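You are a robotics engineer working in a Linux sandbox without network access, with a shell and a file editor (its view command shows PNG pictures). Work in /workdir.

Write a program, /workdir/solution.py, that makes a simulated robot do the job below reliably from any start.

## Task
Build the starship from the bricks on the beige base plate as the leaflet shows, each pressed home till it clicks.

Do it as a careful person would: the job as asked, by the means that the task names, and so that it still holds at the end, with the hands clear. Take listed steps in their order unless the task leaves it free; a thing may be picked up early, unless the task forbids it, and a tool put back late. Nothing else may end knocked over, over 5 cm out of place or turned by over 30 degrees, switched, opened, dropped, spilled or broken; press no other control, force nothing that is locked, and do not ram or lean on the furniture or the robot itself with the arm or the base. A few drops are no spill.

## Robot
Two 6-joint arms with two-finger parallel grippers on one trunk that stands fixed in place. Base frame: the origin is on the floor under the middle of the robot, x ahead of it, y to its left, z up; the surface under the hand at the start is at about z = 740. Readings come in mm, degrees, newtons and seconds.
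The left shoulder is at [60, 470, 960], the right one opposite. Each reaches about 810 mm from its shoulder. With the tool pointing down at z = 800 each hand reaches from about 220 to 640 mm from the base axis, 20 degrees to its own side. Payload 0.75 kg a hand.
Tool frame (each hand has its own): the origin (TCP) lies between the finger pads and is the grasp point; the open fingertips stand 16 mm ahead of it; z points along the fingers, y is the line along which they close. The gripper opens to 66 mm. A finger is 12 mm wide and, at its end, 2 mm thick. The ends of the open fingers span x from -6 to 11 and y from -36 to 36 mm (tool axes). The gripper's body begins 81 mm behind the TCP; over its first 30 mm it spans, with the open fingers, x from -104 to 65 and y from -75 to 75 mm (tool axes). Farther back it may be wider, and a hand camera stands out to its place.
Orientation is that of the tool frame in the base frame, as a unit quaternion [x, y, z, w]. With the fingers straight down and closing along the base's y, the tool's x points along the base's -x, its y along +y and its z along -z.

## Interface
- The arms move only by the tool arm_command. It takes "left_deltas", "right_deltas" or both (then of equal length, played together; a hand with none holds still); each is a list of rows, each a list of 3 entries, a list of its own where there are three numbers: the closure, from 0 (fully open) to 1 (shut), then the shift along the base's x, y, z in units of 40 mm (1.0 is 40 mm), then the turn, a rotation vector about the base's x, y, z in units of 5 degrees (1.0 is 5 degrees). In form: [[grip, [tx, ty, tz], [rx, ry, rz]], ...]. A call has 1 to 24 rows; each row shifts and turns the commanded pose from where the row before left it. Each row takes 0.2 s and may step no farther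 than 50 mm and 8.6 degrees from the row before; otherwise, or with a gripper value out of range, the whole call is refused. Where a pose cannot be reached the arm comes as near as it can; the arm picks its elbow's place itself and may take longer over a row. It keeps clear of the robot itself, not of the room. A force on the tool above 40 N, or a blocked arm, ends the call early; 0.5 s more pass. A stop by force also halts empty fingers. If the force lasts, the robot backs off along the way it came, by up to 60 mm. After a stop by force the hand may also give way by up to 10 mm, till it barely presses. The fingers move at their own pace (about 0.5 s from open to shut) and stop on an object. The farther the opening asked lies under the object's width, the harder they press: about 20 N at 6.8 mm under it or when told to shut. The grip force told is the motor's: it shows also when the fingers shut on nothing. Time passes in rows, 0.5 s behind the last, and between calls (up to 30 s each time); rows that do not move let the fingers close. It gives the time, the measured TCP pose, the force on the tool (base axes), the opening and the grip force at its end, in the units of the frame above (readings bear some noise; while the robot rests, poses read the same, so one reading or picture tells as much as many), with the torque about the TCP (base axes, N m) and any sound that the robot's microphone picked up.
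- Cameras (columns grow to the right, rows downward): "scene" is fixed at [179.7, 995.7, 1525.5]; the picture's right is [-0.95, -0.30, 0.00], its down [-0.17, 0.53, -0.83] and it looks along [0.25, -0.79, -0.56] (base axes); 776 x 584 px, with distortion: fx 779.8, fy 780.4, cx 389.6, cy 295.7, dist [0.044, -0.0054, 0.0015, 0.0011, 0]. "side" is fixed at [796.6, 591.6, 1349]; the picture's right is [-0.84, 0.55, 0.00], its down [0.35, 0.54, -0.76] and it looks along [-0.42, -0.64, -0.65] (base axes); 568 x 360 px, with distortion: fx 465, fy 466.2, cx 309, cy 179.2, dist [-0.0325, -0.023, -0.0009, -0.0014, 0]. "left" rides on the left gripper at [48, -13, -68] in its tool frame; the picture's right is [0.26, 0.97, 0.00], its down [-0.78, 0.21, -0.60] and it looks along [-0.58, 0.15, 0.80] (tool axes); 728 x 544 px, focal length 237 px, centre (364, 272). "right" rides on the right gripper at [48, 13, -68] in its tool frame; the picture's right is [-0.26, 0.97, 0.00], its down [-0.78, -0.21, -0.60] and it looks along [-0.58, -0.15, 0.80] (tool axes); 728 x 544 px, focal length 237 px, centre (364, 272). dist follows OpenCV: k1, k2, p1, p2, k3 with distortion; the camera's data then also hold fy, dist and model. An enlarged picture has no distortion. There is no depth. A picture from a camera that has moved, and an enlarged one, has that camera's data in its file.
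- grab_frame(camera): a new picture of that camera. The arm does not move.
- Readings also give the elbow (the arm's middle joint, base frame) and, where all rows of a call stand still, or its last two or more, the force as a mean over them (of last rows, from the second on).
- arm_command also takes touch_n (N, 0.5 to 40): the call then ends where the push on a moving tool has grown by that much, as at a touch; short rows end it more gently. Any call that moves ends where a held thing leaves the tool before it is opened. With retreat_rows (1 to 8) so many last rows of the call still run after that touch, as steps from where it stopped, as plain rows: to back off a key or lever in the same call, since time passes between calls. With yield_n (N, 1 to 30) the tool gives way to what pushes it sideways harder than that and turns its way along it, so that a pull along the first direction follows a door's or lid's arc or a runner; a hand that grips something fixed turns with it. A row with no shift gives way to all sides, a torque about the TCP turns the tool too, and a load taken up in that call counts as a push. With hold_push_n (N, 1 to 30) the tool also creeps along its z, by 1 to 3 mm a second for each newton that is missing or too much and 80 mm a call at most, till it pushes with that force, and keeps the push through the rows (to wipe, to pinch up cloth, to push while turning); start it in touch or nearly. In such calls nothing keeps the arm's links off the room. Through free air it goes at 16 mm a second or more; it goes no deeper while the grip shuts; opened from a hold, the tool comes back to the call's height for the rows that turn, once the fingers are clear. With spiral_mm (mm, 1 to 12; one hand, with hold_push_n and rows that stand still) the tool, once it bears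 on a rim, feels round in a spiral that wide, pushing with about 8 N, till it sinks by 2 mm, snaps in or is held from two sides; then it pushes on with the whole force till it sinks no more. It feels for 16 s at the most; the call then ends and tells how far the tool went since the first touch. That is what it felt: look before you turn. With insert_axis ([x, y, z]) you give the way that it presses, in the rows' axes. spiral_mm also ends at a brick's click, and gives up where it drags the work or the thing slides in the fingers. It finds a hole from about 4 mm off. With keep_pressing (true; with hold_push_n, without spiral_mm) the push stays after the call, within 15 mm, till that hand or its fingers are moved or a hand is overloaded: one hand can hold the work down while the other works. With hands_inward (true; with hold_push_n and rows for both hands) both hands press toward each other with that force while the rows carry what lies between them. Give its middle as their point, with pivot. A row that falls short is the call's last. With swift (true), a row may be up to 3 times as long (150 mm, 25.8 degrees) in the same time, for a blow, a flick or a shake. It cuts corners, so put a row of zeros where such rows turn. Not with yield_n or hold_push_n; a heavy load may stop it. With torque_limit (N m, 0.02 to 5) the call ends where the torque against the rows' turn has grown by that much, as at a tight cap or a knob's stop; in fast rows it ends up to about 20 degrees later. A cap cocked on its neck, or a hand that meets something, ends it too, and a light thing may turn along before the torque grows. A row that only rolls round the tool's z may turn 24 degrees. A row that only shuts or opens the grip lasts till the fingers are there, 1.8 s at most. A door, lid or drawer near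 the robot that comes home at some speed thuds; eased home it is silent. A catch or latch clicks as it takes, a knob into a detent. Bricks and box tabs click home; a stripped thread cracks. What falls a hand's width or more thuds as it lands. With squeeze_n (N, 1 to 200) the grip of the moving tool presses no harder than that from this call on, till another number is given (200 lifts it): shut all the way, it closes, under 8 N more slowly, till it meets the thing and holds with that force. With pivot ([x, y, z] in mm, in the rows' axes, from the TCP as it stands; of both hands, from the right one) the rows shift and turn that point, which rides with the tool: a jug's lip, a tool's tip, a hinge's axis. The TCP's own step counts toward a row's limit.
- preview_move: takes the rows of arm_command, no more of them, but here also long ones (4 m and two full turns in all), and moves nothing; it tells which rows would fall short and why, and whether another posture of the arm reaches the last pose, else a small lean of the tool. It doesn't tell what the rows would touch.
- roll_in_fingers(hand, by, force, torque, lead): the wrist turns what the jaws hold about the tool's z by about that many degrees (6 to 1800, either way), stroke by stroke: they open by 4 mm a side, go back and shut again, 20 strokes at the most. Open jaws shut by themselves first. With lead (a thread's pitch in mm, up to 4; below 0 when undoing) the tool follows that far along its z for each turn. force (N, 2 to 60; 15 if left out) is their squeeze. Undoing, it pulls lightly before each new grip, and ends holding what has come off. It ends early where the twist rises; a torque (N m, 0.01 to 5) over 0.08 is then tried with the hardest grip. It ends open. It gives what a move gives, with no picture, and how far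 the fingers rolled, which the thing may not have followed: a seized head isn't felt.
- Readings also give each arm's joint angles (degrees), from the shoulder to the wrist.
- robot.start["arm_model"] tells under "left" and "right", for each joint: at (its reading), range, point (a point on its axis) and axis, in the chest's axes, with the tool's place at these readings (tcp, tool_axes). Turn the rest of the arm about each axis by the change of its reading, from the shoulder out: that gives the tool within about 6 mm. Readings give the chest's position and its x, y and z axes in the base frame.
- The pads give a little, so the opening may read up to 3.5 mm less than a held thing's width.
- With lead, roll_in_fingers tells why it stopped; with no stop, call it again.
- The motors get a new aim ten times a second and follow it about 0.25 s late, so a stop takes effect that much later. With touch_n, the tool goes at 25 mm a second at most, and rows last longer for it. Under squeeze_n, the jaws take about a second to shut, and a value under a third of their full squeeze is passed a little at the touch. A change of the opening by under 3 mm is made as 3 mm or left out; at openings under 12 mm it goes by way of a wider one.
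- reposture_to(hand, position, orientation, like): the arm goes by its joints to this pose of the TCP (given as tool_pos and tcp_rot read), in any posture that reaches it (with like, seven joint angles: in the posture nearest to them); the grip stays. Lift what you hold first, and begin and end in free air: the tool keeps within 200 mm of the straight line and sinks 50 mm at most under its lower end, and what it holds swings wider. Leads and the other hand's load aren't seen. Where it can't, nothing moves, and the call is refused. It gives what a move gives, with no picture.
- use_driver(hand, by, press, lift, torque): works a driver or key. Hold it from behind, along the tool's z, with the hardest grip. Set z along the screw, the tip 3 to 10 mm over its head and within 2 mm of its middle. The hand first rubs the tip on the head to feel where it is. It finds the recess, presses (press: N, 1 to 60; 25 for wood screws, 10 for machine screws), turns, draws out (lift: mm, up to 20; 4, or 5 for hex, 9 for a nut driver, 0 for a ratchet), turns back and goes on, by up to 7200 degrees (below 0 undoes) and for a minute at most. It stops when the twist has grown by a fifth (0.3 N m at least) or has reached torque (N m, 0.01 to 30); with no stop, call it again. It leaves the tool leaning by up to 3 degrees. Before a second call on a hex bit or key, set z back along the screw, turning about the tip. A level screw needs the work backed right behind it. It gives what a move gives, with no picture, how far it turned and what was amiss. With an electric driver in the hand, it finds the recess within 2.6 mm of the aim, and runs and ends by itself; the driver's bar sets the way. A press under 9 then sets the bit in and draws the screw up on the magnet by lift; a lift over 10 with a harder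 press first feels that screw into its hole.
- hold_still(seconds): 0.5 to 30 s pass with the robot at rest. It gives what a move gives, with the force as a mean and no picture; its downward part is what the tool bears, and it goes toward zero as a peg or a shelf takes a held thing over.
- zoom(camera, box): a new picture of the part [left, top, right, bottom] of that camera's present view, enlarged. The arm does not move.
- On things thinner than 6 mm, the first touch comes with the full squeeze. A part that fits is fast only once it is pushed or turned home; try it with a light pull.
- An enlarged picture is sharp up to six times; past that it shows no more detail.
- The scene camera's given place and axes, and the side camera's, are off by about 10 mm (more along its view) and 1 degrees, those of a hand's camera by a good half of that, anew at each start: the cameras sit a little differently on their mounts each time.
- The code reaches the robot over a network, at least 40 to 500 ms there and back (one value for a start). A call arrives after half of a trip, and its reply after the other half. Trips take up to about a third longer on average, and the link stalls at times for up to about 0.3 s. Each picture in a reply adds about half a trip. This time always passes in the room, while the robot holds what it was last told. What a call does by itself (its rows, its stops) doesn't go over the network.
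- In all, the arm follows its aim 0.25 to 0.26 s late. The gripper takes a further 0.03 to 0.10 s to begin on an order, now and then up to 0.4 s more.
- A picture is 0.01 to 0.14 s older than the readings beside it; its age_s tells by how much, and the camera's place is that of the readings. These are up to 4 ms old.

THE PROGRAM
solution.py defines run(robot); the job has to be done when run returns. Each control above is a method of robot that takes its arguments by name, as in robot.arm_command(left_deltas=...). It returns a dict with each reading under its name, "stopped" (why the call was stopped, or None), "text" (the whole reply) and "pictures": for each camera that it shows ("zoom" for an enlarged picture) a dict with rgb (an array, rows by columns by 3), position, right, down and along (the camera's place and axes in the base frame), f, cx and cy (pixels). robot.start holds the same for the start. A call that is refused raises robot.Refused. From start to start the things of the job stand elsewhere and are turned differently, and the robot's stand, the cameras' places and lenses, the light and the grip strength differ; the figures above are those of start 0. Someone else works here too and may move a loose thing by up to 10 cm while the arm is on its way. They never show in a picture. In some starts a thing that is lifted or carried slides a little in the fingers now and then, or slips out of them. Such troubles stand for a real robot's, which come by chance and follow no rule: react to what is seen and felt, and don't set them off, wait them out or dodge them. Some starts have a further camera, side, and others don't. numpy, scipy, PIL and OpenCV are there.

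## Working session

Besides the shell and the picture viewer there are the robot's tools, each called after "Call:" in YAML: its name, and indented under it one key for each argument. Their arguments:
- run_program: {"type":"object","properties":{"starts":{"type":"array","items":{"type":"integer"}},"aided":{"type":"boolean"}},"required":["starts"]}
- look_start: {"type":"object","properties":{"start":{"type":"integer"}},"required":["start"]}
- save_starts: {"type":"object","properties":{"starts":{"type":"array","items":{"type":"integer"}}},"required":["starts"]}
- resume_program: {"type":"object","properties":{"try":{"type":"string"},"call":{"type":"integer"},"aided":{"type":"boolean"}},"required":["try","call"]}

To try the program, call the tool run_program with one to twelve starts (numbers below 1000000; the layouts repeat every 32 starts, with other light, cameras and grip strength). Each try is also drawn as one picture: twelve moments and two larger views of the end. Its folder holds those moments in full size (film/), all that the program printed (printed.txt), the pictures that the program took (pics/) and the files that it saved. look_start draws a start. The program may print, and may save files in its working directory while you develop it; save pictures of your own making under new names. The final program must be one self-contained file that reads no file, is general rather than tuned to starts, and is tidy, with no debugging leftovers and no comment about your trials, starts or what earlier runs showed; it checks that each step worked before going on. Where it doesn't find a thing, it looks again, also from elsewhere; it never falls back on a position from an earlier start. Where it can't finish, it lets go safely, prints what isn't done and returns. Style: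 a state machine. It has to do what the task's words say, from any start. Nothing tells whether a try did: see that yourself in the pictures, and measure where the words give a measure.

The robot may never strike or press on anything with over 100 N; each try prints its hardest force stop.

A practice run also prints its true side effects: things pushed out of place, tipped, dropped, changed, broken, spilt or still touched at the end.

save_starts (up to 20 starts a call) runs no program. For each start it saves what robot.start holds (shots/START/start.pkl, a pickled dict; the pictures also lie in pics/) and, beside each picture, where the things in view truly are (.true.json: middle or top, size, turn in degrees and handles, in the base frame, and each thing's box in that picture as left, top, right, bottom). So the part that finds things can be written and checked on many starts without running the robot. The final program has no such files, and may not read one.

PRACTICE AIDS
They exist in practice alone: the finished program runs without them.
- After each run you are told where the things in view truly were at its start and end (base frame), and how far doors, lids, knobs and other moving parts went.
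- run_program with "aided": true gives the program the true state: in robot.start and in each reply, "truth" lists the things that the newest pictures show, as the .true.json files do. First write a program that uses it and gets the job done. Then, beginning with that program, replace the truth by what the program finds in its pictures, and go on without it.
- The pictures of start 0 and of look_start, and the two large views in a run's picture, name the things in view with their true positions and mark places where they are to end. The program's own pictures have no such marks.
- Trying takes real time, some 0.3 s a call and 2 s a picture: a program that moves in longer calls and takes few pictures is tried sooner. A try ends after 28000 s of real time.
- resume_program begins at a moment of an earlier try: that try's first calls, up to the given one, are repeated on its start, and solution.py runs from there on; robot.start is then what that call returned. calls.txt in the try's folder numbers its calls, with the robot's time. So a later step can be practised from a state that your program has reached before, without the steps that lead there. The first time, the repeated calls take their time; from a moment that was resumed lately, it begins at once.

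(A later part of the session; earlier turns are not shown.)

```bash
cd /workdir; ls; ls src dev; wc -l src/*.py dev/*.py; cat build.sh; cat src/a_base.py src/b_shapes.py
```

```text
__pycache__
build.sh
dev
leaflet.png
pics
runs
shots
solution.py
src
start0
truth.py
dev:
base0.py
coll.py
common1.py
data.py
env.py
err1.py
err2.py
exp1.py
exp2.py
exp3.py
exp4.py
exp5.py
exp6.py
fing1.py
id2.py
ident.py
kin0.py
mont.py
plate1.py
trace.py
truth.py

src:
a_base.py
b_shapes.py
c_picture.py
d_arm.py
e_finding.py
   85 src/a_base.py
  138 src/b_shapes.py
  224 src/c_picture.py
  287 src/d_arm.py
  142 src/e_finding.py
   43 dev/base0.py
   42 dev/coll.py
  102 dev/common1.py
   15 dev/data.py
   19 dev/env.py
   11 dev/err1.py
   26 dev/err2.py
  149 dev/exp1.py
   24 dev/exp2.py
   67 dev/exp3.py
   11 dev/exp4.py
   17 dev/exp5.py
   78 dev/exp6.py
   61 dev/fing1.py
   19 dev/id2.py
   16 dev/ident.py
   28 dev/kin0.py
   14 dev/mont.py
   37 dev/plate1.py
   33 dev/trace.py
   13 dev/truth.py
 1701 total
#!/bin/bash
# usage: build.sh [dev files appended after src]
cd /workdir; cat src/*.py "$@" > solution.py; python3 -m py_compile solution.py && wc -l solution.py
import itertools
from dataclasses import dataclass, field

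import cv2
import numpy as np
from scipy.optimize import least_squares
from scipy.spatial import ConvexHull
from scipy.spatial.transform import Rotation

# ---------------------------------------------------------------------------
# Poses (4 x 4 matrices, mm) and angles (degrees)
# ---------------------------------------------------------------------------

X, Y, Z = np.eye(3)


def unit(v):
    v = np.asarray(v, float)
    return v / np.maximum(np.linalg.norm(v, axis=-1, keepdims=True), 1e-9)


def turn(vector):
    """Rotation matrix of a rotation vector in degrees."""
    return cv2.Rodrigues(np.radians(np.asarray(vector, float)))[0]


def turn_of(rotation):
    """Rotation vector, in degrees, of a rotation matrix."""
    return Rotation.from_matrix(rotation).as_rotvec(degrees=True)


def pose(rotation=None, place=(0, 0, 0)):
    result = np.eye(4)
    if rotation is not None:
        result[:3, :3] = rotation
    result[:3, 3] = place
    return result


def inverse(p):
    return pose(p[:3, :3].T, -p[:3, :3].T @ p[:3, 3])


def apply(p, points):
    return np.asarray(points, float) @ p[:3, :3].T + p[:3, 3]


def nudged(p, step):
    """The pose shifted by step[:3] and turned about its own origin by step[3:], in the outer axes."""
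    return pose(turn(step[3:]) @ p[:3, :3], p[:3, 3] + step[:3])


def shifted(p, shift):
    return pose(p[:3, :3], p[:3, 3] + shift)


def difference(a, b):
    """The step that nudges pose b onto pose a."""
    return np.r_[a[:3, 3] - b[:3, 3], turn_of(a[:3, :3] @ b[:3, :3].T)]


def heading_of(v):
    return np.degrees(np.arctan2(v[1], v[0]))


def angle_between(a, b):
    return np.degrees(np.arccos(np.clip(unit(a) @ unit(b), -1, 1)))


def wrap(angle):
    return (angle + 180) % 360 - 180


def turn_onto(a, b):
    """The smallest rotation that takes direction a to direction b."""
    axis = np.cross(a, b)
    if np.linalg.norm(axis) < 1e-9:
        axis = np.cross(a, X if abs(unit(a)[0]) < 0.9 else Y)
    return turn(unit(axis) * angle_between(a, b))


def tool_rotation(heading, tilt=0.0):
    """Fingers down and tilted toward the heading, closing across it."""
    return turn(Z * heading) @ turn(-Y * tilt) @ np.diag([-1.0, 1.0, -1.0])


# ---------------------------------------------------------------------------
# Shapes: the edges that a camera can see of a brick, the plate or a finger
# ---------------------------------------------------------------------------

PITCH, HEIGHT, STUD_RADIUS, STUD_HEIGHT = 8.0, 9.6, 2.4, 1.7
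PLATE_STUDS, PLATE_THICKNESS = 14, 3.2
WALL, LIP, PLAY = 1.3, 1.7, 0.1


class Solid:
    """A convex body with studs on top, and points along its edges."""

    def __init__(self, corners, studs=(), smooth=False, spacing=1.0):
        self.corners = np.array(corners, float)
        self.low, self.high = self.corners.min(0), self.corners.max(0)
        self.studs = np.array(studs, float).reshape(-1, 2)
        self.smooth = smooth
        hull = ConvexHull(self.corners)
        self.planes = np.unique(hull.equations.round(6), axis=0)
        self.rows = []
        for s, (simplex, around) in enumerate(zip(hull.simplices, hull.neighbors)):
            for k, other in enumerate(around):
                first, second = hull.equations[[s, other], :3]
                if other > s and first @ second < 0.97:
                    self.add_line(*self.corners[np.delete(simplex, k)], first, second, spacing)
        top = self.high[2]
        for x, y in self.studs:
            self.add_circle((x, y, top + STUD_HEIGHT), STUD_RADIUS, Z)
            self.add_circle((x, y, top), STUD_RADIUS, Z, hollow=True)
        self.gather()

    def add_line(self, a, b, first, second, spacing=1.0, detail=False):
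        a, b = np.array(a, float), np.array(b, float)
        length = np.linalg.norm(b - a)
        count = max(1, round(length / spacing))
        for t in (np.arange(count) + 0.5) / count:
            self.rows.append([*(a + t * (b - a)), *(b - a) / length, *first, *second, length / count, False, detail])

    def add_circle(self, middle, radius, facing, hollow=False, walled=True, count=12):
        for a in np.arange(count) * 2 * np.pi / count:
            out = np.array([np.cos(a), np.sin(a), 0])
            self.rows.append([*(middle + radius * out), -out[1], out[0], 0, *facing, *(out if walled else facing),
                              2 * np.pi * radius / count, hollow, True])

    def gather(self):
        rows = np.array(self.rows, float)
        self.points, self.tangents, self.first, self.second = (rows[:, k:k + 3] for k in (0, 3, 6, 9))
        self.lengths, self.hollow, self.detail = rows[:, 12], rows[:, 13] > 0, rows[:, 14] > 0

    def hides(self, eye, points, margin=0.0):
        """Which of the points lie behind this body, seen from the eye (all in its own frame)."""
        normals, offsets = self.planes[:, :3], self.planes[:, 3] - margin
        at_point, at_eye = points @ normals.T + offsets + 0.05, normals @ eye + offsets + 0.05
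        crossing = at_point / np.where(np.abs(at_point - at_eye) < 1e-9, 1e-9, at_point - at_eye)
        enter = np.where(at_point > at_eye, crossing, 0).max(1).clip(min=0)
        leave = np.where(at_point <= at_eye, crossing, 1).min(1).clip(max=1)
        return enter < leave

    def studs_hide(self, eye, points):
        """Which of the points lie behind one of the studs."""
        hidden = np.zeros(len(points), bool)
        if not 0 < len(self.studs) <= 12:
            return hidden
        rays = eye - points
        rise = np.where(np.abs(rays[:, 2]) < 1e-6, 1e-6, rays[:, 2])
        for height in (0.5, 1.1, STUD_HEIGHT - 0.05):
            t = (self.high[2] + height - points[:, 2]) / rise
            spots = points[:, None, :2] + (t[:, None] * rays[:, :2])[:, None] - self.studs
            hidden |= (t > 0) & ((spots ** 2).sum(2).min(1) < (STUD_RADIUS - 0.1) ** 2)
        return hidden

    def edges(self, eye):
        """Points, tangents, weights and 'is a detail' of the edges that face the eye (in the body's frame)."""
        rays = unit(eye - self.points)
        a, b = (self.first * rays).sum(1), (self.second * rays).sum(1)
        seen = np.where(self.hollow, np.minimum(a, b) > 0.15, np.maximum(a, b) > 0.03)
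        seen[seen] = ~(self.hides(eye, self.points[seen]) | self.studs_hide(eye, self.points[seen]))
        far_rim_of_stud = self.detail & (b < 0) & (a > 0.3)
        weights = self.lengths * np.linalg.norm(np.cross(self.tangents, rays), axis=1)
        weights *= np.where(far_rim_of_stud, 0.4, 1.0)
        found = self.points[seen], self.tangents[seen], weights[seen], self.detail[seen]
        reach = np.linalg.norm(eye[:2])
        if not self.smooth or reach < 2 * self.high[0]:
            return found
        angles = np.arctan2(eye[1], eye[0]) + np.array([-1, 1]) * np.arccos(self.high[0] / reach)
        flanks = np.array([[self.high[0] * np.cos(t), self.high[0] * np.sin(t), z]
                           for t in angles for z in np.linspace(self.low[2] + 0.6, self.high[2] - 0.6, 8)])
        extra = flanks, np.tile(Z, (16, 1)), np.full(16, 1.2 * reach / np.linalg.norm(eye)), np.zeros(16, bool)
        return tuple(np.concatenate(pair) for pair in zip(found, extra))


def box_corners(low, high):
    return np.array(list(itertools.product(*zip(low, high))), float)


def stud_grid(along, across):
    return [((i - (along - 1) / 2) * PITCH, (j - (across - 1) / 2) * PITCH)
            for i in range(along) for j in range(across)]


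def brick_shape(length, form):
    """A brick two studs wide. Its origin is the middle of its body; a slope falls toward +x."""
    x, y, z = length * PITCH / 2 - PLAY, PITCH - PLAY, HEIGHT / 2
    studs = stud_grid(length, 2)
    if form == "round":
        ring = np.arange(40) * np.pi / 20
        corners = [(y * np.cos(a), y * np.sin(a), h) for a in ring for h in (-z, z)]
    elif form == "slope":
        profile = [(-x, -z), (x, -z), (x, LIP - z), (PITCH - x - PLAY, z), (-x, z)]
        corners, studs = [(u, v, w) for u, w in profile for v in (-y, y)], studs[:2]
    else:
        corners = box_corners((-x, -y, -z), (x, y, z))
    shape = Solid(corners, studs, smooth=form == "round")
    if form == "round":
        shape.add_circle((0, 0, -z), y - WALL, -Z, walled=False, count=32)
    else:
        inner = np.array([(1, 1), (-1, 1), (-1, -1), (1, -1)]) * (x - WALL, y - WALL)
        for a, b in zip(inner, np.roll(inner, 1, axis=0)):
            shape.add_line((*a, -z), (*b, -z), -Z, -Z, detail=True)
    for (u, _), radius in itertools.product(stud_grid(length - 1, 1), (3.25, STUD_RADIUS)):
        shape.add_circle((u, 0, -z), radius, -Z, walled=False)
    shape.gather()
    shape.form, shape.length = form, length
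    shape.symmetry = 1 if form == "slope" else 4 if length == 2 else 2
    shape.extremes = np.vstack([shape.corners, shape.points[shape.points[:, 2] > z + 1]])
    return shape


SHAPES = {
    "2x2": brick_shape(2, "box"), "2x3": brick_shape(3, "box"), "2x4": brick_shape(4, "box"),
    "2x6": brick_shape(6, "box"), "2x2 slope": brick_shape(2, "slope"), "2x3 slope": brick_shape(3, "slope"),
    "round": brick_shape(2, "round"),
}
PLATE_HALF = PLATE_STUDS * PITCH / 2 - PLAY
PLATE = Solid(box_corners((-PLATE_HALF, -PLATE_HALF, -PLATE_THICKNESS), (PLATE_HALF, PLATE_HALF, 0)),
              stud_grid(PLATE_STUDS, PLATE_STUDS))
```

```bash
cd /workdir; cat src/d_arm.py
```

```text
# ---------------------------------------------------------------------------
# The arms
# ---------------------------------------------------------------------------

FULL_OPENING = 66.0
TIP = 16.0                  # the fingers end this far ahead of the TCP
TIP_X = (-2.17, 7.82)       # and span this part of the tool's x
MAX_STRETCH = 594.0         # from shoulder to wrist
TRAVEL_Z = 850.0
STIFFNESS = np.array([1.6, 4.6, 4.0, 0.6, 1.5, 0.5])        # of each joint, N m a degree
JITTER = np.array([0.09, 0.17, 0.22, 0.13, 0.22, 0.2])      # degrees by which a joint that moves misses
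DRIFT = np.array([0.03, 0.02, 0.1, 0.07, 0.15, 0.1])        # and by which one that should stand moves


def finger_corners(opening, side, length=38.0):
    """The wedge at the end of one finger, in the tool frame: four corners at the tip, then four farther back."""
    return np.array([(x, side * (opening / 2 + y), TIP - back)
                     for back in (0.0, length)
                     for x in (TIP_X[0] - 0.358 * back, TIP_X[1] + 0.195 * back)
                     for y in (0.099 * back, 1.61 + 0.45 * back)])


def finger_outline(opening, side):
    """A finger with those of its edges that the hand camera sees."""
    corners = finger_corners(opening, side)
    finger = Solid(corners)
    finger.rows = []
    for a, b, part in ((0, 2, 1.0), (2, 3, 1.0), (0, 4, 1.0), (3, 7, 1.0), (2, 6, 0.6)):
        finger.add_line(corners[a], corners[a] + part * (corners[b] - corners[a]), X, X)
    finger.gather()
    return finger


class Chain:
    """The kinematics of one arm."""
    MOVING = [0, 1, 3, 4, 5, 6]

    def __init__(self, start, side):
        model, chest = start["arm_model"][side], pose(np.transpose(start["chest axes"]), start["chest position"])
        self.rest, self.range = (np.array(model[key])[self.MOVING] for key in ("at", "range"))
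        self.points = apply(chest, model["point"])[self.MOVING]
        self.axes = unit(np.array(model["axis"])[self.MOVING] @ chest[:3, :3].T)
        self.home = chest @ pose(Rotation.from_matrix(np.transpose(model["tool_axes"])).as_matrix(), model["tcp"])
        self.shoulder = self.points[1]
        self.wrist = apply(inverse(self.home), self.points[4])

    def forward(self, joints):
        """The tool's pose, and its step (mm, degrees) for a degree of each joint."""
        moved, axes, points = np.eye(4), [], []
        for axis, point, angle in zip(self.axes, self.points, joints - self.rest):
            axes.append(moved[:3, :3] @ axis)
            points.append(apply(moved, point))
            rotation = turn(axis * angle)
            moved = moved @ pose(rotation, point - rotation @ point)
        tool = moved @ self.home
        return tool, np.c_[np.radians(np.cross(axes, tool[:3, 3] - points)), axes].T

    def tool(self, joints):
        return self.forward(joints)[0]

    def solve(self, target, seed=None):
        """Joint angles for a pose of the tool."""
        joints = self.first_guess(target) if seed is None else np.array(seed, float)
        for _ in range(30):
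            tool, rates = self.forward(joints)
            error = difference(target, tool)
            if np.abs(error).max() < 1e-3:
                break
            step = np.linalg.solve(rates.T @ rates + 1e-4 * np.eye(6), rates.T @ error)
            joints += step * min(1.0, 15 / np.abs(step).max())
        return joints

    def first_guess(self, target):
        joints = self.rest.copy()
        swing = wrap(self.bearing(apply(target, self.wrist)) - self.bearing(self.points[4]))
        roll = wrap(heading_of(target[:3, 1]) - heading_of(self.home[:3, 1]) - swing)
        joints[0] += swing * self.axes[0, 2]
        joints[5] = wrap(joints[5] + roll * self.axes[5, 2])
        return joints

    def bearing(self, point):
        return heading_of(point[:2] - self.shoulder[:2])

    def stretch(self, tool):
        return np.linalg.norm(apply(tool, self.wrist) - self.shoulder)


class Slack:
    """How far each joint trails its aim: a sag, and a band of friction to either side of it."""
    PRIOR = np.array([[0, -1.1, -0.6, 0, 0, 0], [0.1, 0.85, 0.35, 0.15, 0.2, 0.15]]).T

    def __init__(self):
        self.state = self.PRIOR.copy()
        self.spread = np.array([np.diag([s * s, 0.1 * s * s]) for s in self.state[:, 1]])

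    def lead(self, directions):
        return self.state[:, 0] + self.state[:, 1] * directions

    def learn(self, directions, trail, travel):
        """Takes in how far the joints trail after they were asked to go in these directions."""
        self.spread[:, 0, 0] += self.PRIOR[:, 1] ** 2 * min(0.002 + 0.003 * travel, 0.2)
        for k in np.flatnonzero(directions):
            row = np.array([1.0, directions[k]])
            gain = self.spread[k] @ row / (row @ self.spread[k] @ row + JITTER[k] ** 2)
            self.state[k] += gain * np.clip(trail[k] - row @ self.state[k], -0.7, 0.7)
            self.spread[k] -= np.outer(gain, row @ self.spread[k])
        self.state[:, 1] = self.state[:, 1].clip(0.3 * self.PRIOR[:, 1], 2 * self.PRIOR[:, 1])


def camera_pose(data):
    axes = np.transpose([data["right"], data["down"], data["along"]])
    return pose(Rotation.from_matrix(axes).as_matrix(), data["position"])


class Arm:
    """One arm with its hand and camera. Poses are true ones: the readings, corrected by the calibration."""

    def __init__(self, robot, side):
        self.robot, self.side = robot, side
        self.sign = 1 if side == "left" else -1
        self.chain, self.slack = Chain(robot.start, side), Slack()
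        self.offsets, self.grip = np.zeros(6), 0.0
        self.note(robot.start)
        self.aim = self.joints.copy()
        lens = robot.start["pictures"][side]
        self.told_mount = inverse(self.chain.tool(self.joints)) @ camera_pose(lens)
        self.mount = self.told_mount.copy()
        self.lens = Picture(lens["rgb"], lens["f"], (lens["cx"], lens["cy"]), None)

    def note(self, reply):
        """Takes over the readings of a reply."""
        self.reply = reply
        joints = np.array(self.reading("joint angles"))[Chain.MOVING]
        tool, rates = self.chain.forward(joints)
        told = pose(Rotation.from_quat(self.reading("tcp_rot")).as_matrix(), self.reading("tool_pos"))
        self.joints = joints + np.linalg.solve(rates.T @ rates + np.eye(6), rates.T @ difference(told, tool))
        self.opening = self.reading("grip_width")

    def reading(self, name):
        return self.reply[f"{self.side}_{name}"]

    @property
    def tool(self):
        return self.chain.tool(self.joints + self.offsets)

    def joints_for(self, target, seed=None):
        return self.chain.solve(target, None if seed is None else seed + self.offsets) - self.offsets

    def set_opening(self, opening):
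        self.grip = float(np.clip(1 - opening / FULL_OPENING, 0, 1))

    def send(self, steps, **options):
        """Plays steps (mm, degrees) as rows. Tells whether all of them ran."""
        rows = [[self.grip, (step[:3] / 40).tolist(), (step[3:] / 5).tolist()] for step in np.array(steps, float)]
        for first in range(0, len(rows), 24):
            self.note(self.robot.arm_command(**{f"{self.side}_deltas": rows[first:first + 24]}, **options))
            if self.reply["stopped"]:
                self.aim = self.joints + self.slack.lead(0)
                return False
        return True

    def play(self, aims, pause=0, **options):
        """Leads the joints' aims through these angles, one row each."""
        tools = [self.chain.tool(aim) for aim in (self.aim, *aims)]
        steps = []
        for a, b in zip(tools, tools[1:]):
            step = difference(b, a)
            count = int(max(np.linalg.norm(step[:3]) / 48, np.linalg.norm(step[3:]) / 8.4)) + 1
            steps += [step / count] * count
        self.aim = aims[-1]
        return self.send(steps + [np.zeros(6)] * pause, **options)

    def follow(self, path, learn=True, pause=2, **options):
        """Takes the joints along a path, with each aim leading by its joint's slack."""
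        start = self.joints
        directions = np.sign(np.diff([start, *path], axis=0).round(2))
        done = self.play(path + self.slack.lead(directions), pause, **options)
        if done and learn:
            self.slack.learn(directions[-1], self.aim - self.joints, np.abs(self.joints - start)[1:5].sum())
        return done

    def glide(self, target, stride=20.0, **options):
        """Goes straight to the target."""
        start, path = self.tool, [self.joints]
        step = difference(target, start)
        count = int(max(np.linalg.norm(step[:3]) / stride, np.linalg.norm(step[3:]) / 6)) + 1
        for k in range(1, count + 1):
            path.append(self.joints_for(nudged(start, step * k / count), path[-1]))
        return self.follow(np.array(path[1:]), **options)

    def rates_at(self, point):
        """The step of a point of the tool (given in the tool frame) for a degree of each joint."""
        tool, rates = self.chain.forward(self.joints + self.offsets)
        rates[:3] += np.radians(np.cross(rates[3:].T, tool[:3, :3] @ point)).T
        return rates

    def miss(self, target, point):
        """The step that is left for that point to the target."""
        return difference(target @ pose(None, point), self.tool @ pose(None, point))

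    def trim(self, target, point, tolerances, **options):
        """One small correction, by those joints whose move gains more than their jitter costs."""
        rates, error = self.rates_at(point) / np.c_[tolerances], self.miss(target, point) / tolerances
        best = np.inf, None
        for chosen in itertools.product((False, True), repeat=6):
            used = rates * chosen
            change = np.linalg.solve(used.T @ used + 0.05 * np.eye(6), used.T @ error)
            cost = np.square(error - used @ change).sum() + np.square(rates * np.where(chosen, JITTER, DRIFT)).sum()
            if any(chosen) and cost < best[0]:
                best = cost, change
        return self.follow(np.array([self.joints + best[1]]), pause=1, **options)

    def settle(self, target, point, tolerances, rounds=8, **options):
        """Corrects the pose till the point is within the tolerances (mm and degrees, base axes)."""
        for _ in range(rounds):
            if np.linalg.norm(self.miss(target, point) / tolerances) < 1:
                return True
            if not self.trim(target, point, tolerances, **options):
                break
        return np.linalg.norm(self.miss(target, point) / tolerances) < 1

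    def push(self, force, point, shift=(0, 0, 0), rows=1, pause=2):
        """Sets the aims so that the point, after this shift, bears on what it touches with the force (N)."""
        rates = self.rates_at(point)
        torques = np.degrees(rates[:3].T @ force) / 1000
        aim = self.joints + np.linalg.solve(rates, np.r_[shift, 0, 0, 0]) + self.slack.lead(0) + torques / STIFFNESS
        return self.play(np.linspace(self.aim, aim, rows + 1)[1:], pause)

    def swing(self, target):
        """Goes to the target by the joints, through free air."""
        joints = self.joints_for(target)
        self.aim = joints + self.slack.lead(np.sign(joints - self.joints))
        self.slack.learn(np.zeros(6), None, np.abs(joints - self.joints)[1:5].sum())
        aim = self.chain.tool(self.aim)
        self.note(self.robot.reposture_to(
            hand=self.side, position=aim[:3, 3].tolist(), orientation=Rotation.from_matrix(aim[:3, :3]).as_quat().tolist(),
            like=np.insert(self.aim, 2, 0.0).tolist()))
        return not self.reply["stopped"]

    def move_fingers(self, opening, **options):
        self.set_opening(opening)
        return self.send([np.zeros(6)] * 2, **options)

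    def look(self, points):
        """An enlarged picture of the part of the hand camera's view that holds the points."""
        self.lens.camera = self.tool @ self.mount
        size = self.lens.size
        pixels = self.lens.project(points).clip(0, size)
        part = np.clip((np.ptp(pixels, axis=0) / size).max(), 1 / 6, 1)
        corner = np.clip((pixels.min(0) + pixels.max(0) - part * size) / 2, 0, size * (1 - part))
        return self.zoom([*corner, *(corner + part * size)])

    def zoom(self, box):
        data = self.robot.zoom(camera=self.side, box=[int(b) for b in box])["pictures"]["zoom"]
        self.joints = self.chain.solve(camera_pose(data) @ inverse(self.told_mount), self.joints)
        picture = Picture(brightened(data["rgb"]), data["f"], (data["cx"] - 0.5, data["cy"] - 0.5), self.tool @ self.mount)
        for side in (-1, 1):
            corners = picture.project(apply(self.tool, finger_corners(self.opening, side, 45.0)))
            outline = cv2.convexHull(np.int32(corners.clip(-9999, 9999)))
            cv2.fillConvexPoly(picture.free, outline, 0)
            cv2.polylines(picture.free, [outline], True, 0, int(picture.focal / 60) + 1)
        return picture

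    def fingers(self, margin=0.5):
        """The fingers, as things that block the view."""
        return [(Solid(finger_corners(self.opening, side, 45.0), spacing=99), self.tool, margin) for side in (-1, 1)]

    def calibrate_camera(self):
        """Finds the camera's true place on the hand from a picture of the fingers."""
        self.move_fingers(48.0)
        picture = self.look(apply(self.tool, box_corners((-15, -42, -8), (25, 42, 30))))
        picture = Picture(picture.rgb, picture.focal, picture.centre, self.told_mount)
        parts = [(finger_outline(self.opening, side), np.eye(4)) for side in (-1, 1)]
        points, tangents, weights, _, _ = visible_edges(picture, parts, np.eye(4))
        near_tip = points[:, 2] > 0
        maps, guesses = EdgeMaps(picture, 5, 150), []
        middle, sight = np.array([3.0, 0, 10]), unit([3.0, 0, 10] - picture.eye)
        for depth in np.arange(-21, 22, 3.0):
            score, shift = maps.best_shift(points[near_tip] + depth * sight, tangents[near_tip], weights[near_tip])
            sideways = picture.camera[:3, :2] @ shift / picture.scale_at(middle + depth * sight)
            guesses.append((score, pose(None, depth * sight + sideways)))
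        guesses.sort(key=lambda guess: -guess[0])
        fit = max((fit_pose(picture, parts, guess, [8] * 3 + [0.6] * 3, [2.5, 2, 1.5, 1, 0.7, 0.5, 0.4],
                            prior=np.eye(4)) for _, guess in guesses[:4]), key=lambda fit: fit.score)
        self.mount = inverse(fit.pose) @ self.told_mount
        return fit
```

```bash
cd /workdir; cat src/c_picture.py src/e_finding.py
```

```text
# ---------------------------------------------------------------------------
# Pictures, and fitting shapes to their edges
# ---------------------------------------------------------------------------


def sample(image, spots):
    """Values of the image at an array (..., 2) of pixel places; zero outside."""
    flat = np.float32(spots).reshape(-1, 2)
    rows = np.pad(flat, ((0, -len(flat) % 512 + 512), (0, 0))).reshape(-1, 512, 2)
    values = cv2.remap(image, rows, None, cv2.INTER_LINEAR, borderMode=cv2.BORDER_CONSTANT)
    return values.reshape(-1, *image.shape[2:])[:len(flat)].reshape(*spots.shape[:-1], *image.shape[2:])


def brightened(rgb):
    """The image with its dark tones spread out."""
    return np.float32(255 * (np.arange(256) / 255) ** 0.7)[rgb]


class Picture:
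    """An image with its pinhole camera; 'free' marks the pixels that show the scene."""

    def __init__(self, rgb, focal, centre, camera, free=None):
        self.rgb, self.focal, self.centre, self.camera = rgb, focal, np.array(centre, float), camera
        self.size = np.array(rgb.shape[1::-1])
        self.free = np.ones(rgb.shape[:2], np.uint8) if free is None else free
        self._slopes = None

    @property
    def eye(self):
        return self.camera[:3, 3]

    def unmasked(self):
        return Picture(self.rgb, self.focal, self.centre, self.camera)

    def matrix(self):
        return np.array([[self.focal, 0, self.centre[0]], [0, self.focal, self.centre[1]], [0, 0, 1]])

    def project(self, points):
        local = apply(inverse(self.camera), points)
        return local[..., :2] / np.maximum(local[..., 2:], 1e-3) * self.focal + self.centre

    def ray(self, pixel):
        flat = (np.asarray(pixel, float) - self.centre) / self.focal
        return np.concatenate([flat, np.ones_like(flat[..., :1])], -1) @ self.camera[:3, :3].T

    def on_level(self, pixel, height):
        ray = self.ray(pixel)
        return self.eye + ray * (height - self.eye[2]) / ray[..., 2:]

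    def shows(self, points):
        return sample(self.free, self.project(points)) > 0

    def scale_at(self, point):
        """Pixels per mm at a point."""
        return self.focal / max(apply(inverse(self.camera), point)[2], 1.0)

    def redrawn(self, camera, focal, centre, size, scale):
        """The view from the same eye with other axes and another lens; scale is new pixels per old pixel."""
        new = Picture(np.zeros((size[1], size[0], 3), np.float32), focal, centre, camera)
        warp = new.matrix() @ camera[:3, :3].T @ self.camera[:3, :3] @ np.linalg.inv(self.matrix())
        source = np.float32(self.rgb)
        if scale < 0.9:
            source = cv2.GaussianBlur(source, (0, 0), 0.45 / scale)
        new.rgb = cv2.warpPerspective(source, warp, size, flags=cv2.INTER_CUBIC, borderMode=cv2.BORDER_REPLICATE)
        new.free = cv2.warpPerspective(self.free, warp, size, flags=cv2.INTER_NEAREST)
        return new

    def aimed(self, point, radius, scale):
        """A cut-out that looks straight at a point, so many mm around it, at so many pixels per mm."""
        rotation = turn_onto(self.camera[:3, 2], unit(point - self.eye)) @ self.camera[:3, :3]
        half = int(radius * scale)
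        return self.redrawn(pose(rotation, self.eye), scale * np.linalg.norm(point - self.eye), (half, half),
                            (2 * half + 1, 2 * half + 1), scale / self.scale_at(point))

    def slopes(self):
        """The colour gradients along columns and rows, in units of the picture's grain."""
        if self._slopes is None:
            smooth = cv2.GaussianBlur(np.float32(self.rgb), (0, 0), 1.0)
            slopes = [cv2.Sobel(smooth, cv2.CV_32F, *order, scale=1 / 8) for order in ((1, 0), (0, 1))]
            slopes = [g - cv2.GaussianBlur(np.clip(g, -1.5, 1.5), (0, 0), 4) for g in slopes]
            size = np.sqrt((slopes[0] ** 2 + slopes[1] ** 2).sum(2))[self.free > 0]
            grain = max(np.percentile(size, 35), 0.25) if size.size else 1.0
            self._slopes = [g / grain for g in slopes]
        return self._slopes

    def edge_strength(self, spots, normals):
        """How sharply the colour changes along the normals, and not across them. spots: (n, steps, 3, 2)."""
        gx, gy = (sample(g, spots).mean(2) for g in self.slopes())
        nx, ny = normals[:, 0, None, None], normals[:, 1, None, None]
        along, across = ((gx * nx + gy * ny) ** 2).sum(2), ((gy * nx - gx * ny) ** 2).sum(2)
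        return np.sqrt(np.maximum(along - 2 * across, 0))


def belief(strength):
    """From 0 (grain) to 1 (surely an edge)."""
    return strength ** 2 / (strength ** 2 + 9)


def visible_edges(picture, parts, where, blockers=(), details=True):
    """Edge points of a group of (solid, pose in the group) that the picture shows, in the group's frame."""
    eye = apply(inverse(where), picture.eye)
    others = [(s, inverse(p), 0.0) for s, p in parts] + [(s, inverse(p) @ where, m) for s, p, m in blockers]
    found = []
    for index, (solid, local) in enumerate(parts):
        points, tangents, weights, detail = solid.edges(apply(inverse(local), eye))
        points, tangents = apply(local, points), tangents @ local[:3, :3].T
        keep = picture.shows(apply(where, points)) & (details | ~detail)
        for k, (other, into, margin) in enumerate(others):
            if k != index and keep.any():
                keep[keep] = ~other.hides(apply(into, eye), apply(into, points[keep]), margin)
        found.append((points[keep], tangents[keep], weights[keep], detail[keep], np.full(keep.sum(), index)))
    return [np.concatenate(column) for column in zip(*found)]


def search_edges(picture, points, tangents, reach):
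    """For each point: its pixel, the edge's normal, and the offset and belief of the best edge within reach."""
    pixels = picture.project(points)
    along = unit(picture.project(points + 0.1 * tangents) - pixels)
    normals = np.c_[-along[:, 1], along[:, 0]]
    steps = np.arange(-np.ceil(reach) - 1, np.ceil(reach) + 2)
    spots = (pixels[:, None, None] + steps[None, :, None, None] * normals[:, None, None]
             + np.array([-1.5, 0, 1.5])[None, None, :, None] * along[:, None, None])
    strength = picture.edge_strength(spots, normals)
    before, here, after = strength[:, :-2], strength[:, 1:-1], strength[:, 2:]
    offsets = steps[1:-1] + (0.5 * (after - before) / np.maximum(2 * here - before - after, 1e-6)).clip(-0.5, 0.5)
    beliefs = belief(here) * (here >= before) * (here >= after)
    best = (beliefs * here ** 0.15 * np.exp(-(offsets / reach) ** 2)).argmax(1)
    rows = np.arange(len(points))
    return pixels, normals, offsets[rows, best], beliefs[rows, best]


def pixel_rates(picture, points, normals):
    """How far each point moves along its normal in the picture per mm of shift along the outer axes."""
    local = apply(inverse(picture.camera), points)
    rates = np.c_[normals, -(normals * local[:, :2]).sum(1) / local[:, 2]] * picture.focal / local[:, 2:]
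    return rates @ picture.camera[:3, :3].T


@dataclass
class Fit:
    pose: np.ndarray
    score: float = -1e9     # mm of edge found, less a toll for what is missing
    share: float = 0.0      # part of all edges that is found
    outline: float = 0.0    # the same for the bodies' own edges, without studs
    by_part: dict = field(default_factory=dict)


def rate_pose(picture, parts, where, blockers=(), slack=0.25):
    """How well the edges of the parts, at this pose, lie on edges in the picture."""
    points, tangents, weights, detail, owner = visible_edges(picture, parts, where, blockers)
    if len(points) < 8:
        return Fit(where)
    reach = max(1.2, slack * picture.scale_at(where[:3, 3]))
    _, _, offsets, beliefs = search_edges(picture, apply(where, points), tangents @ where[:3, :3].T, 1.5 * reach)
    found = beliefs * np.exp(-0.5 * (offsets / reach) ** 2)

    def share(chosen):
        return (weights * found)[chosen].sum() / max(weights[chosen].sum(), 1e-6)

    by_part = {k: (share(owner == k), weights[owner == k].sum()) for k in np.unique(owner)}
    return Fit(where, (weights * (found - 0.4)).sum(), share(owner >= 0), share(~detail), by_part)


def fit_pose(picture, parts, where, spread, reaches, blockers=(), prior=None, details=True):
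    """Moves a group of solids till its edges lie on the picture's.

    spread: how far (mm, degrees; six numbers or a stiffness matrix) the pose may be from the prior.
    reaches: how far, in mm, edges are looked for in each round.
    """
    prior = where if prior is None else prior
    stiffness = np.diag(1 / np.square(spread)) if np.ndim(spread) == 1 else spread
    scale = picture.scale_at(where[:3, 3])
    for reach in reaches:
        local, tangents, weights, _, _ = visible_edges(picture, parts, where, blockers, details)
        if len(local) < 8:
            return Fit(where)
        reach, points = max(1.5, reach * scale), apply(where, local)
        _, normals, offsets, beliefs = search_edges(picture, points, tangents @ where[:3, :3].T, reach)
        rates = pixel_rates(picture, points, normals)
        jacobian = np.c_[rates, np.radians(np.cross(points - where[:3, 3], rates))]
        step, drift = np.zeros(6), difference(where, prior)
        for tolerance in reach * np.array([0.7, 0.4, 0.25, 0.2]):
            misfit = (offsets - jacobian @ step) / max(tolerance, 0.5)
            trust = weights * beliefs ** 2 / (1 + misfit ** 2) ** 2 / max(1.0, 0.4 * reach) ** 2
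            step = np.linalg.solve(jacobian.T * trust @ jacobian + stiffness,
                                   jacobian.T @ (trust * offsets) - stiffness @ drift)
        where = nudged(where, step)
    return rate_pose(picture, parts, where, blockers)


class EdgeMaps:
    """A picture's edges, sorted by direction and widened, for trying many poses at once."""
    DIRECTIONS = 12

    def __init__(self, picture, widen, reach):
        self.picture, self.reach = picture, reach
        gx, gy = picture.slopes()
        xx, xy, yy = (gx * gx).sum(2), (gx * gy).sum(2), (gy * gy).sum(2)
        maps = []
        for a in np.arange(self.DIRECTIONS) * np.pi / self.DIRECTIONS:
            along = xx * np.cos(a) ** 2 + 2 * xy * np.cos(a) * np.sin(a) + yy * np.sin(a) ** 2
            found = belief(np.sqrt(np.maximum(along - 5 * (xx + yy - along), 0))).astype(np.float32)
            if widen > 1:
                found = cv2.dilate(found, np.ones((widen, widen), np.uint8))
            found = (cv2.GaussianBlur(found, (0, 0), 0.7) - 0.4) * picture.free
            maps.append(np.pad(found, reach))
        self.windows = np.lib.stride_tricks.sliding_window_view(np.array(maps), (2 * reach + 1,) * 2, axis=(1, 2))

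    def scores(self, points, tangents, weights):
        """The score of these edge points for each shift of up to 'reach' pixels."""
        pixels = self.picture.project(points)
        along = self.picture.project(points + 0.1 * tangents) - pixels
        direction = np.round(np.arctan2(along[:, 0], -along[:, 1]) / np.pi * self.DIRECTIONS).astype(int)
        pixels = np.round(pixels).astype(int)
        inside = ((pixels >= 0) & (pixels < self.picture.size)).all(1)
        windows = self.windows[direction[inside] % self.DIRECTIONS, pixels[inside, 1], pixels[inside, 0]]
        return np.tensordot(np.float32(weights[inside]), windows, 1)

    def best_shift(self, points, tangents, weights):
        scores = self.scores(points, tangents, weights)
        row, column = np.unravel_index(scores.argmax(), scores.shape)
        return scores[row, column], np.array([column, row]) - self.reach


# ---------------------------------------------------------------------------
# Finding the plate and the bricks
# ---------------------------------------------------------------------------

TABLE_Z, BOARD_Z = 740.0, 749.0
PLATE_Z = BOARD_Z + PLATE_THICKNESS
PLATE_CORNERS = box_corners((-62, -62, 0), (62, 62, 10))


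def from_above(picture, low, high, height, scale):
    """A map of the part of a level plane between two corners; columns run along x and rows along y."""
    size = tuple(int(n) for n in np.subtract(high, low) * scale)
    eye = np.r_[low, height - 1000.0]
    flat = Picture(np.zeros((size[1], size[0], 3), np.float32), 1000.0 * scale, (0, 0), pose(None, eye))
    grid = flat.on_level(np.dstack(np.meshgrid(np.arange(size[0]), np.arange(size[1]))), height)
    pixels = np.float32(picture.project(grid))
    flat.rgb = cv2.remap(np.float32(picture.rgb), pixels, None, cv2.INTER_LINEAR, borderMode=cv2.BORDER_REPLICATE)
    flat.free = cv2.remap(picture.free, pixels, None, cv2.INTER_NEAREST)
    return flat


def disc(diameter):
    return cv2.getStructuringElement(cv2.MORPH_ELLIPSE, (int(diameter) | 1,) * 2)


def spot_plate(picture):
    """The plate's rough pose, as the large bright patch on the green board; None if there is none."""
    flat = from_above(picture, (200, -500), (800, 500), PLATE_Z, 1.0)
    red, green, blue = cv2.split(cv2.GaussianBlur(flat.rgb, (0, 0), 1.5))
    board = np.uint8((green > 1.12 * red + 3) & (green > blue) & (flat.free > 0))
    board = cv2.morphologyEx(board, cv2.MORPH_OPEN, disc(9))
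    if not board.any():
        return None
    within = cv2.fillConvexPoly(np.zeros_like(board), cv2.convexHull(cv2.findNonZero(board)), 1)
    patch = within & flat.free & np.uint8((red > 0.9 * green) & (red > 1.1 * blue) & (red > 90))
    patch = cv2.morphologyEx(cv2.morphologyEx(patch, cv2.MORPH_CLOSE, disc(5)), cv2.MORPH_OPEN, disc(35))
    outlines = cv2.findContours(patch, cv2.RETR_EXTERNAL, cv2.CHAIN_APPROX_NONE)[0]
    for outline in sorted(outlines, key=lambda o: abs(cv2.contourArea(o) - 4 * PLATE_HALF ** 2))[:1]:
        middle, sides, angle = cv2.minAreaRect(outline)
        if 80 < min(sides) and max(sides) < 150:
            return pose(turn(Z * angle), flat.on_level(middle, PLATE_Z))
    return None


def swung(view, where, shift):
    """The pose swung about the eye, so that it moves by so many pixels in the view."""
    rotation = turn_onto(view.ray(view.centre), view.ray(view.centre + shift))
    return pose(rotation, view.eye - rotation @ view.eye) @ where


def fit_plate(picture, parts, guess, blockers=()):
    """Fits the plate, with what is built on it, from a guess within 2 mm or a whole stud off."""
    loose = [20] * 3 + [4] * 3
    fit = fit_pose(picture, parts, guess, loose, [2.5, 1.5, 1.0], blockers)
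    for _ in range(3):
        others = [rate_pose(picture, parts, fit.pose @ pose(None, (PITCH * a, PITCH * b, 0)), blockers, 0.5)
                  for a, b in ((0, 0), (1, 0), (-1, 0), (0, 1), (0, -1))]
        best = max(others, key=lambda other: other.score)
        fit = fit_pose(picture, parts, best.pose, loose, [1.0, 0.6, 0.4], blockers)
        if best is others[0]:
            break
    return fit


def search_plate(picture, parts, guess, reach, blockers=()):
    """Finds the plate within so many mm, and about a third as many degrees, of a guess."""
    scale = 1.6
    view = picture.aimed(guess[:3, 3], 85 + reach, scale)
    maps, found = EdgeMaps(view, 3, int(reach * scale)), []
    for yaw, lift in itertools.product(np.arange(-int(reach / 8), int(reach / 8) + 1) * 2.5, (-0.3, 0, 0.3)):
        where = nudged(guess, np.r_[lift * reach * unit(view.eye - guess[:3, 3]), 0, 0, yaw])
        points, tangents, weights, detail, _ = visible_edges(view.unmasked(), parts, where, details=False)
        score, shift = maps.best_shift(apply(where, points), tangents @ where[:3, :3].T, weights)
        found.append((score, swung(view, where, shift)))
    best = Fit(guess)
    for _, where in sorted(found, key=lambda entry: -entry[0])[:3]:
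        where = fit_pose(picture, parts, where, [20] * 3 + [4] * 3, [4, 2.5, 1.5], blockers, details=False).pose
        best = max(best, fit_plate(picture, parts, where, blockers), key=lambda fit: fit.score)
        if best.share > 0.6 and best.outline > 0.7:
            break
    return best


def resting_downs(shape):
    """The directions, in a brick's frame, that point down when it rests on a level surface; upright first."""
    downs = [-Z, Z, Y]
    if shape.form == "slope":
        downs += [-Y, -X, unit((HEIGHT - LIP + 0.6, 0, (shape.length - 1) * PITCH))]
    elif shape.length > 2:
        downs.append(X)
    return downs


def rotations_of(shape, downs, step=10):
    for down in downs:
        full = 360 // shape.symmetry if abs(down[2]) > 0.999 else 360
        for yaw in range(0, full, step):
            yield turn(Z * yaw) @ turn_onto(down, -Z)


def match_bricks(picture, spot, reach, trials, keep=4):
    """Tries (shape, rotation) pairs within reach of a spot, and fits the best; returns (shape, fit) pairs."""
    scale = min(2.5, picture.scale_at(spot))
    view = picture.aimed(spot, 30 + reach, scale)
    maps, found = EdgeMaps(view, 2, int(reach * scale)), []
    for shape, rotation in trials:
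        where = pose(rotation, spot)
        points, tangents, weights, _ = shape.edges(apply(inverse(where), view.eye))
        score, shift = maps.best_shift(apply(where, points), tangents @ rotation.T, weights)
        found.append((score, shape, where, shift))
    found.sort(key=lambda entry: -entry[0])
    fine = picture.aimed(spot, 32 + reach, min(6.0, picture.scale_at(spot)))
    results, counts = [], {}
    for _, shape, where, shift in found:
        counts[shape] = counts.get(shape, 0) + 1
        if counts[shape] <= keep:
            results.append((shape, fit_pose(fine, [(shape, np.eye(4))], swung(view, where, shift),
                                            [6] * 3 + [5] * 3, [1.8, 1.2, 0.8, 0.5, 0.4])))
    return sorted(results, key=lambda result: -result[1].score)


def calibrate_joints(arms, views, plate):
    """Sets the arms' joint offsets so that all views (arm, joints, plate as seen) agree on one level plate.

    Returns the plate's pose and each view's misfit in mm.
    """
    def plate_of(values):
        return pose(turn(Z * values[-1]), (*values[-3:-1], PLATE_Z))

    def misfits(values):
        rows = []
        for arm, joints, seen in views:
            offsets = values[6 * arms.index(arm):][:6]
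            rows.append(difference(arm.chain.tool(joints + offsets) @ arm.mount @ seen, plate_of(values)))
        return np.array(rows) * [1, 1, 1, 3, 3, 3]

    start = np.r_[np.ravel([arm.offsets for arm in arms]), plate[:2, 3], heading_of(plate[:3, 0])]
    values = least_squares(lambda v: np.r_[misfits(v).ravel(), v[:-3] / 2.5], start, loss="soft_l1", f_scale=2.0).x
    for k, arm in enumerate(arms):
        arm.offsets = values[6 * k:6 * k + 6]
    return plate_of(values), np.linalg.norm(misfits(values), axis=1)
```

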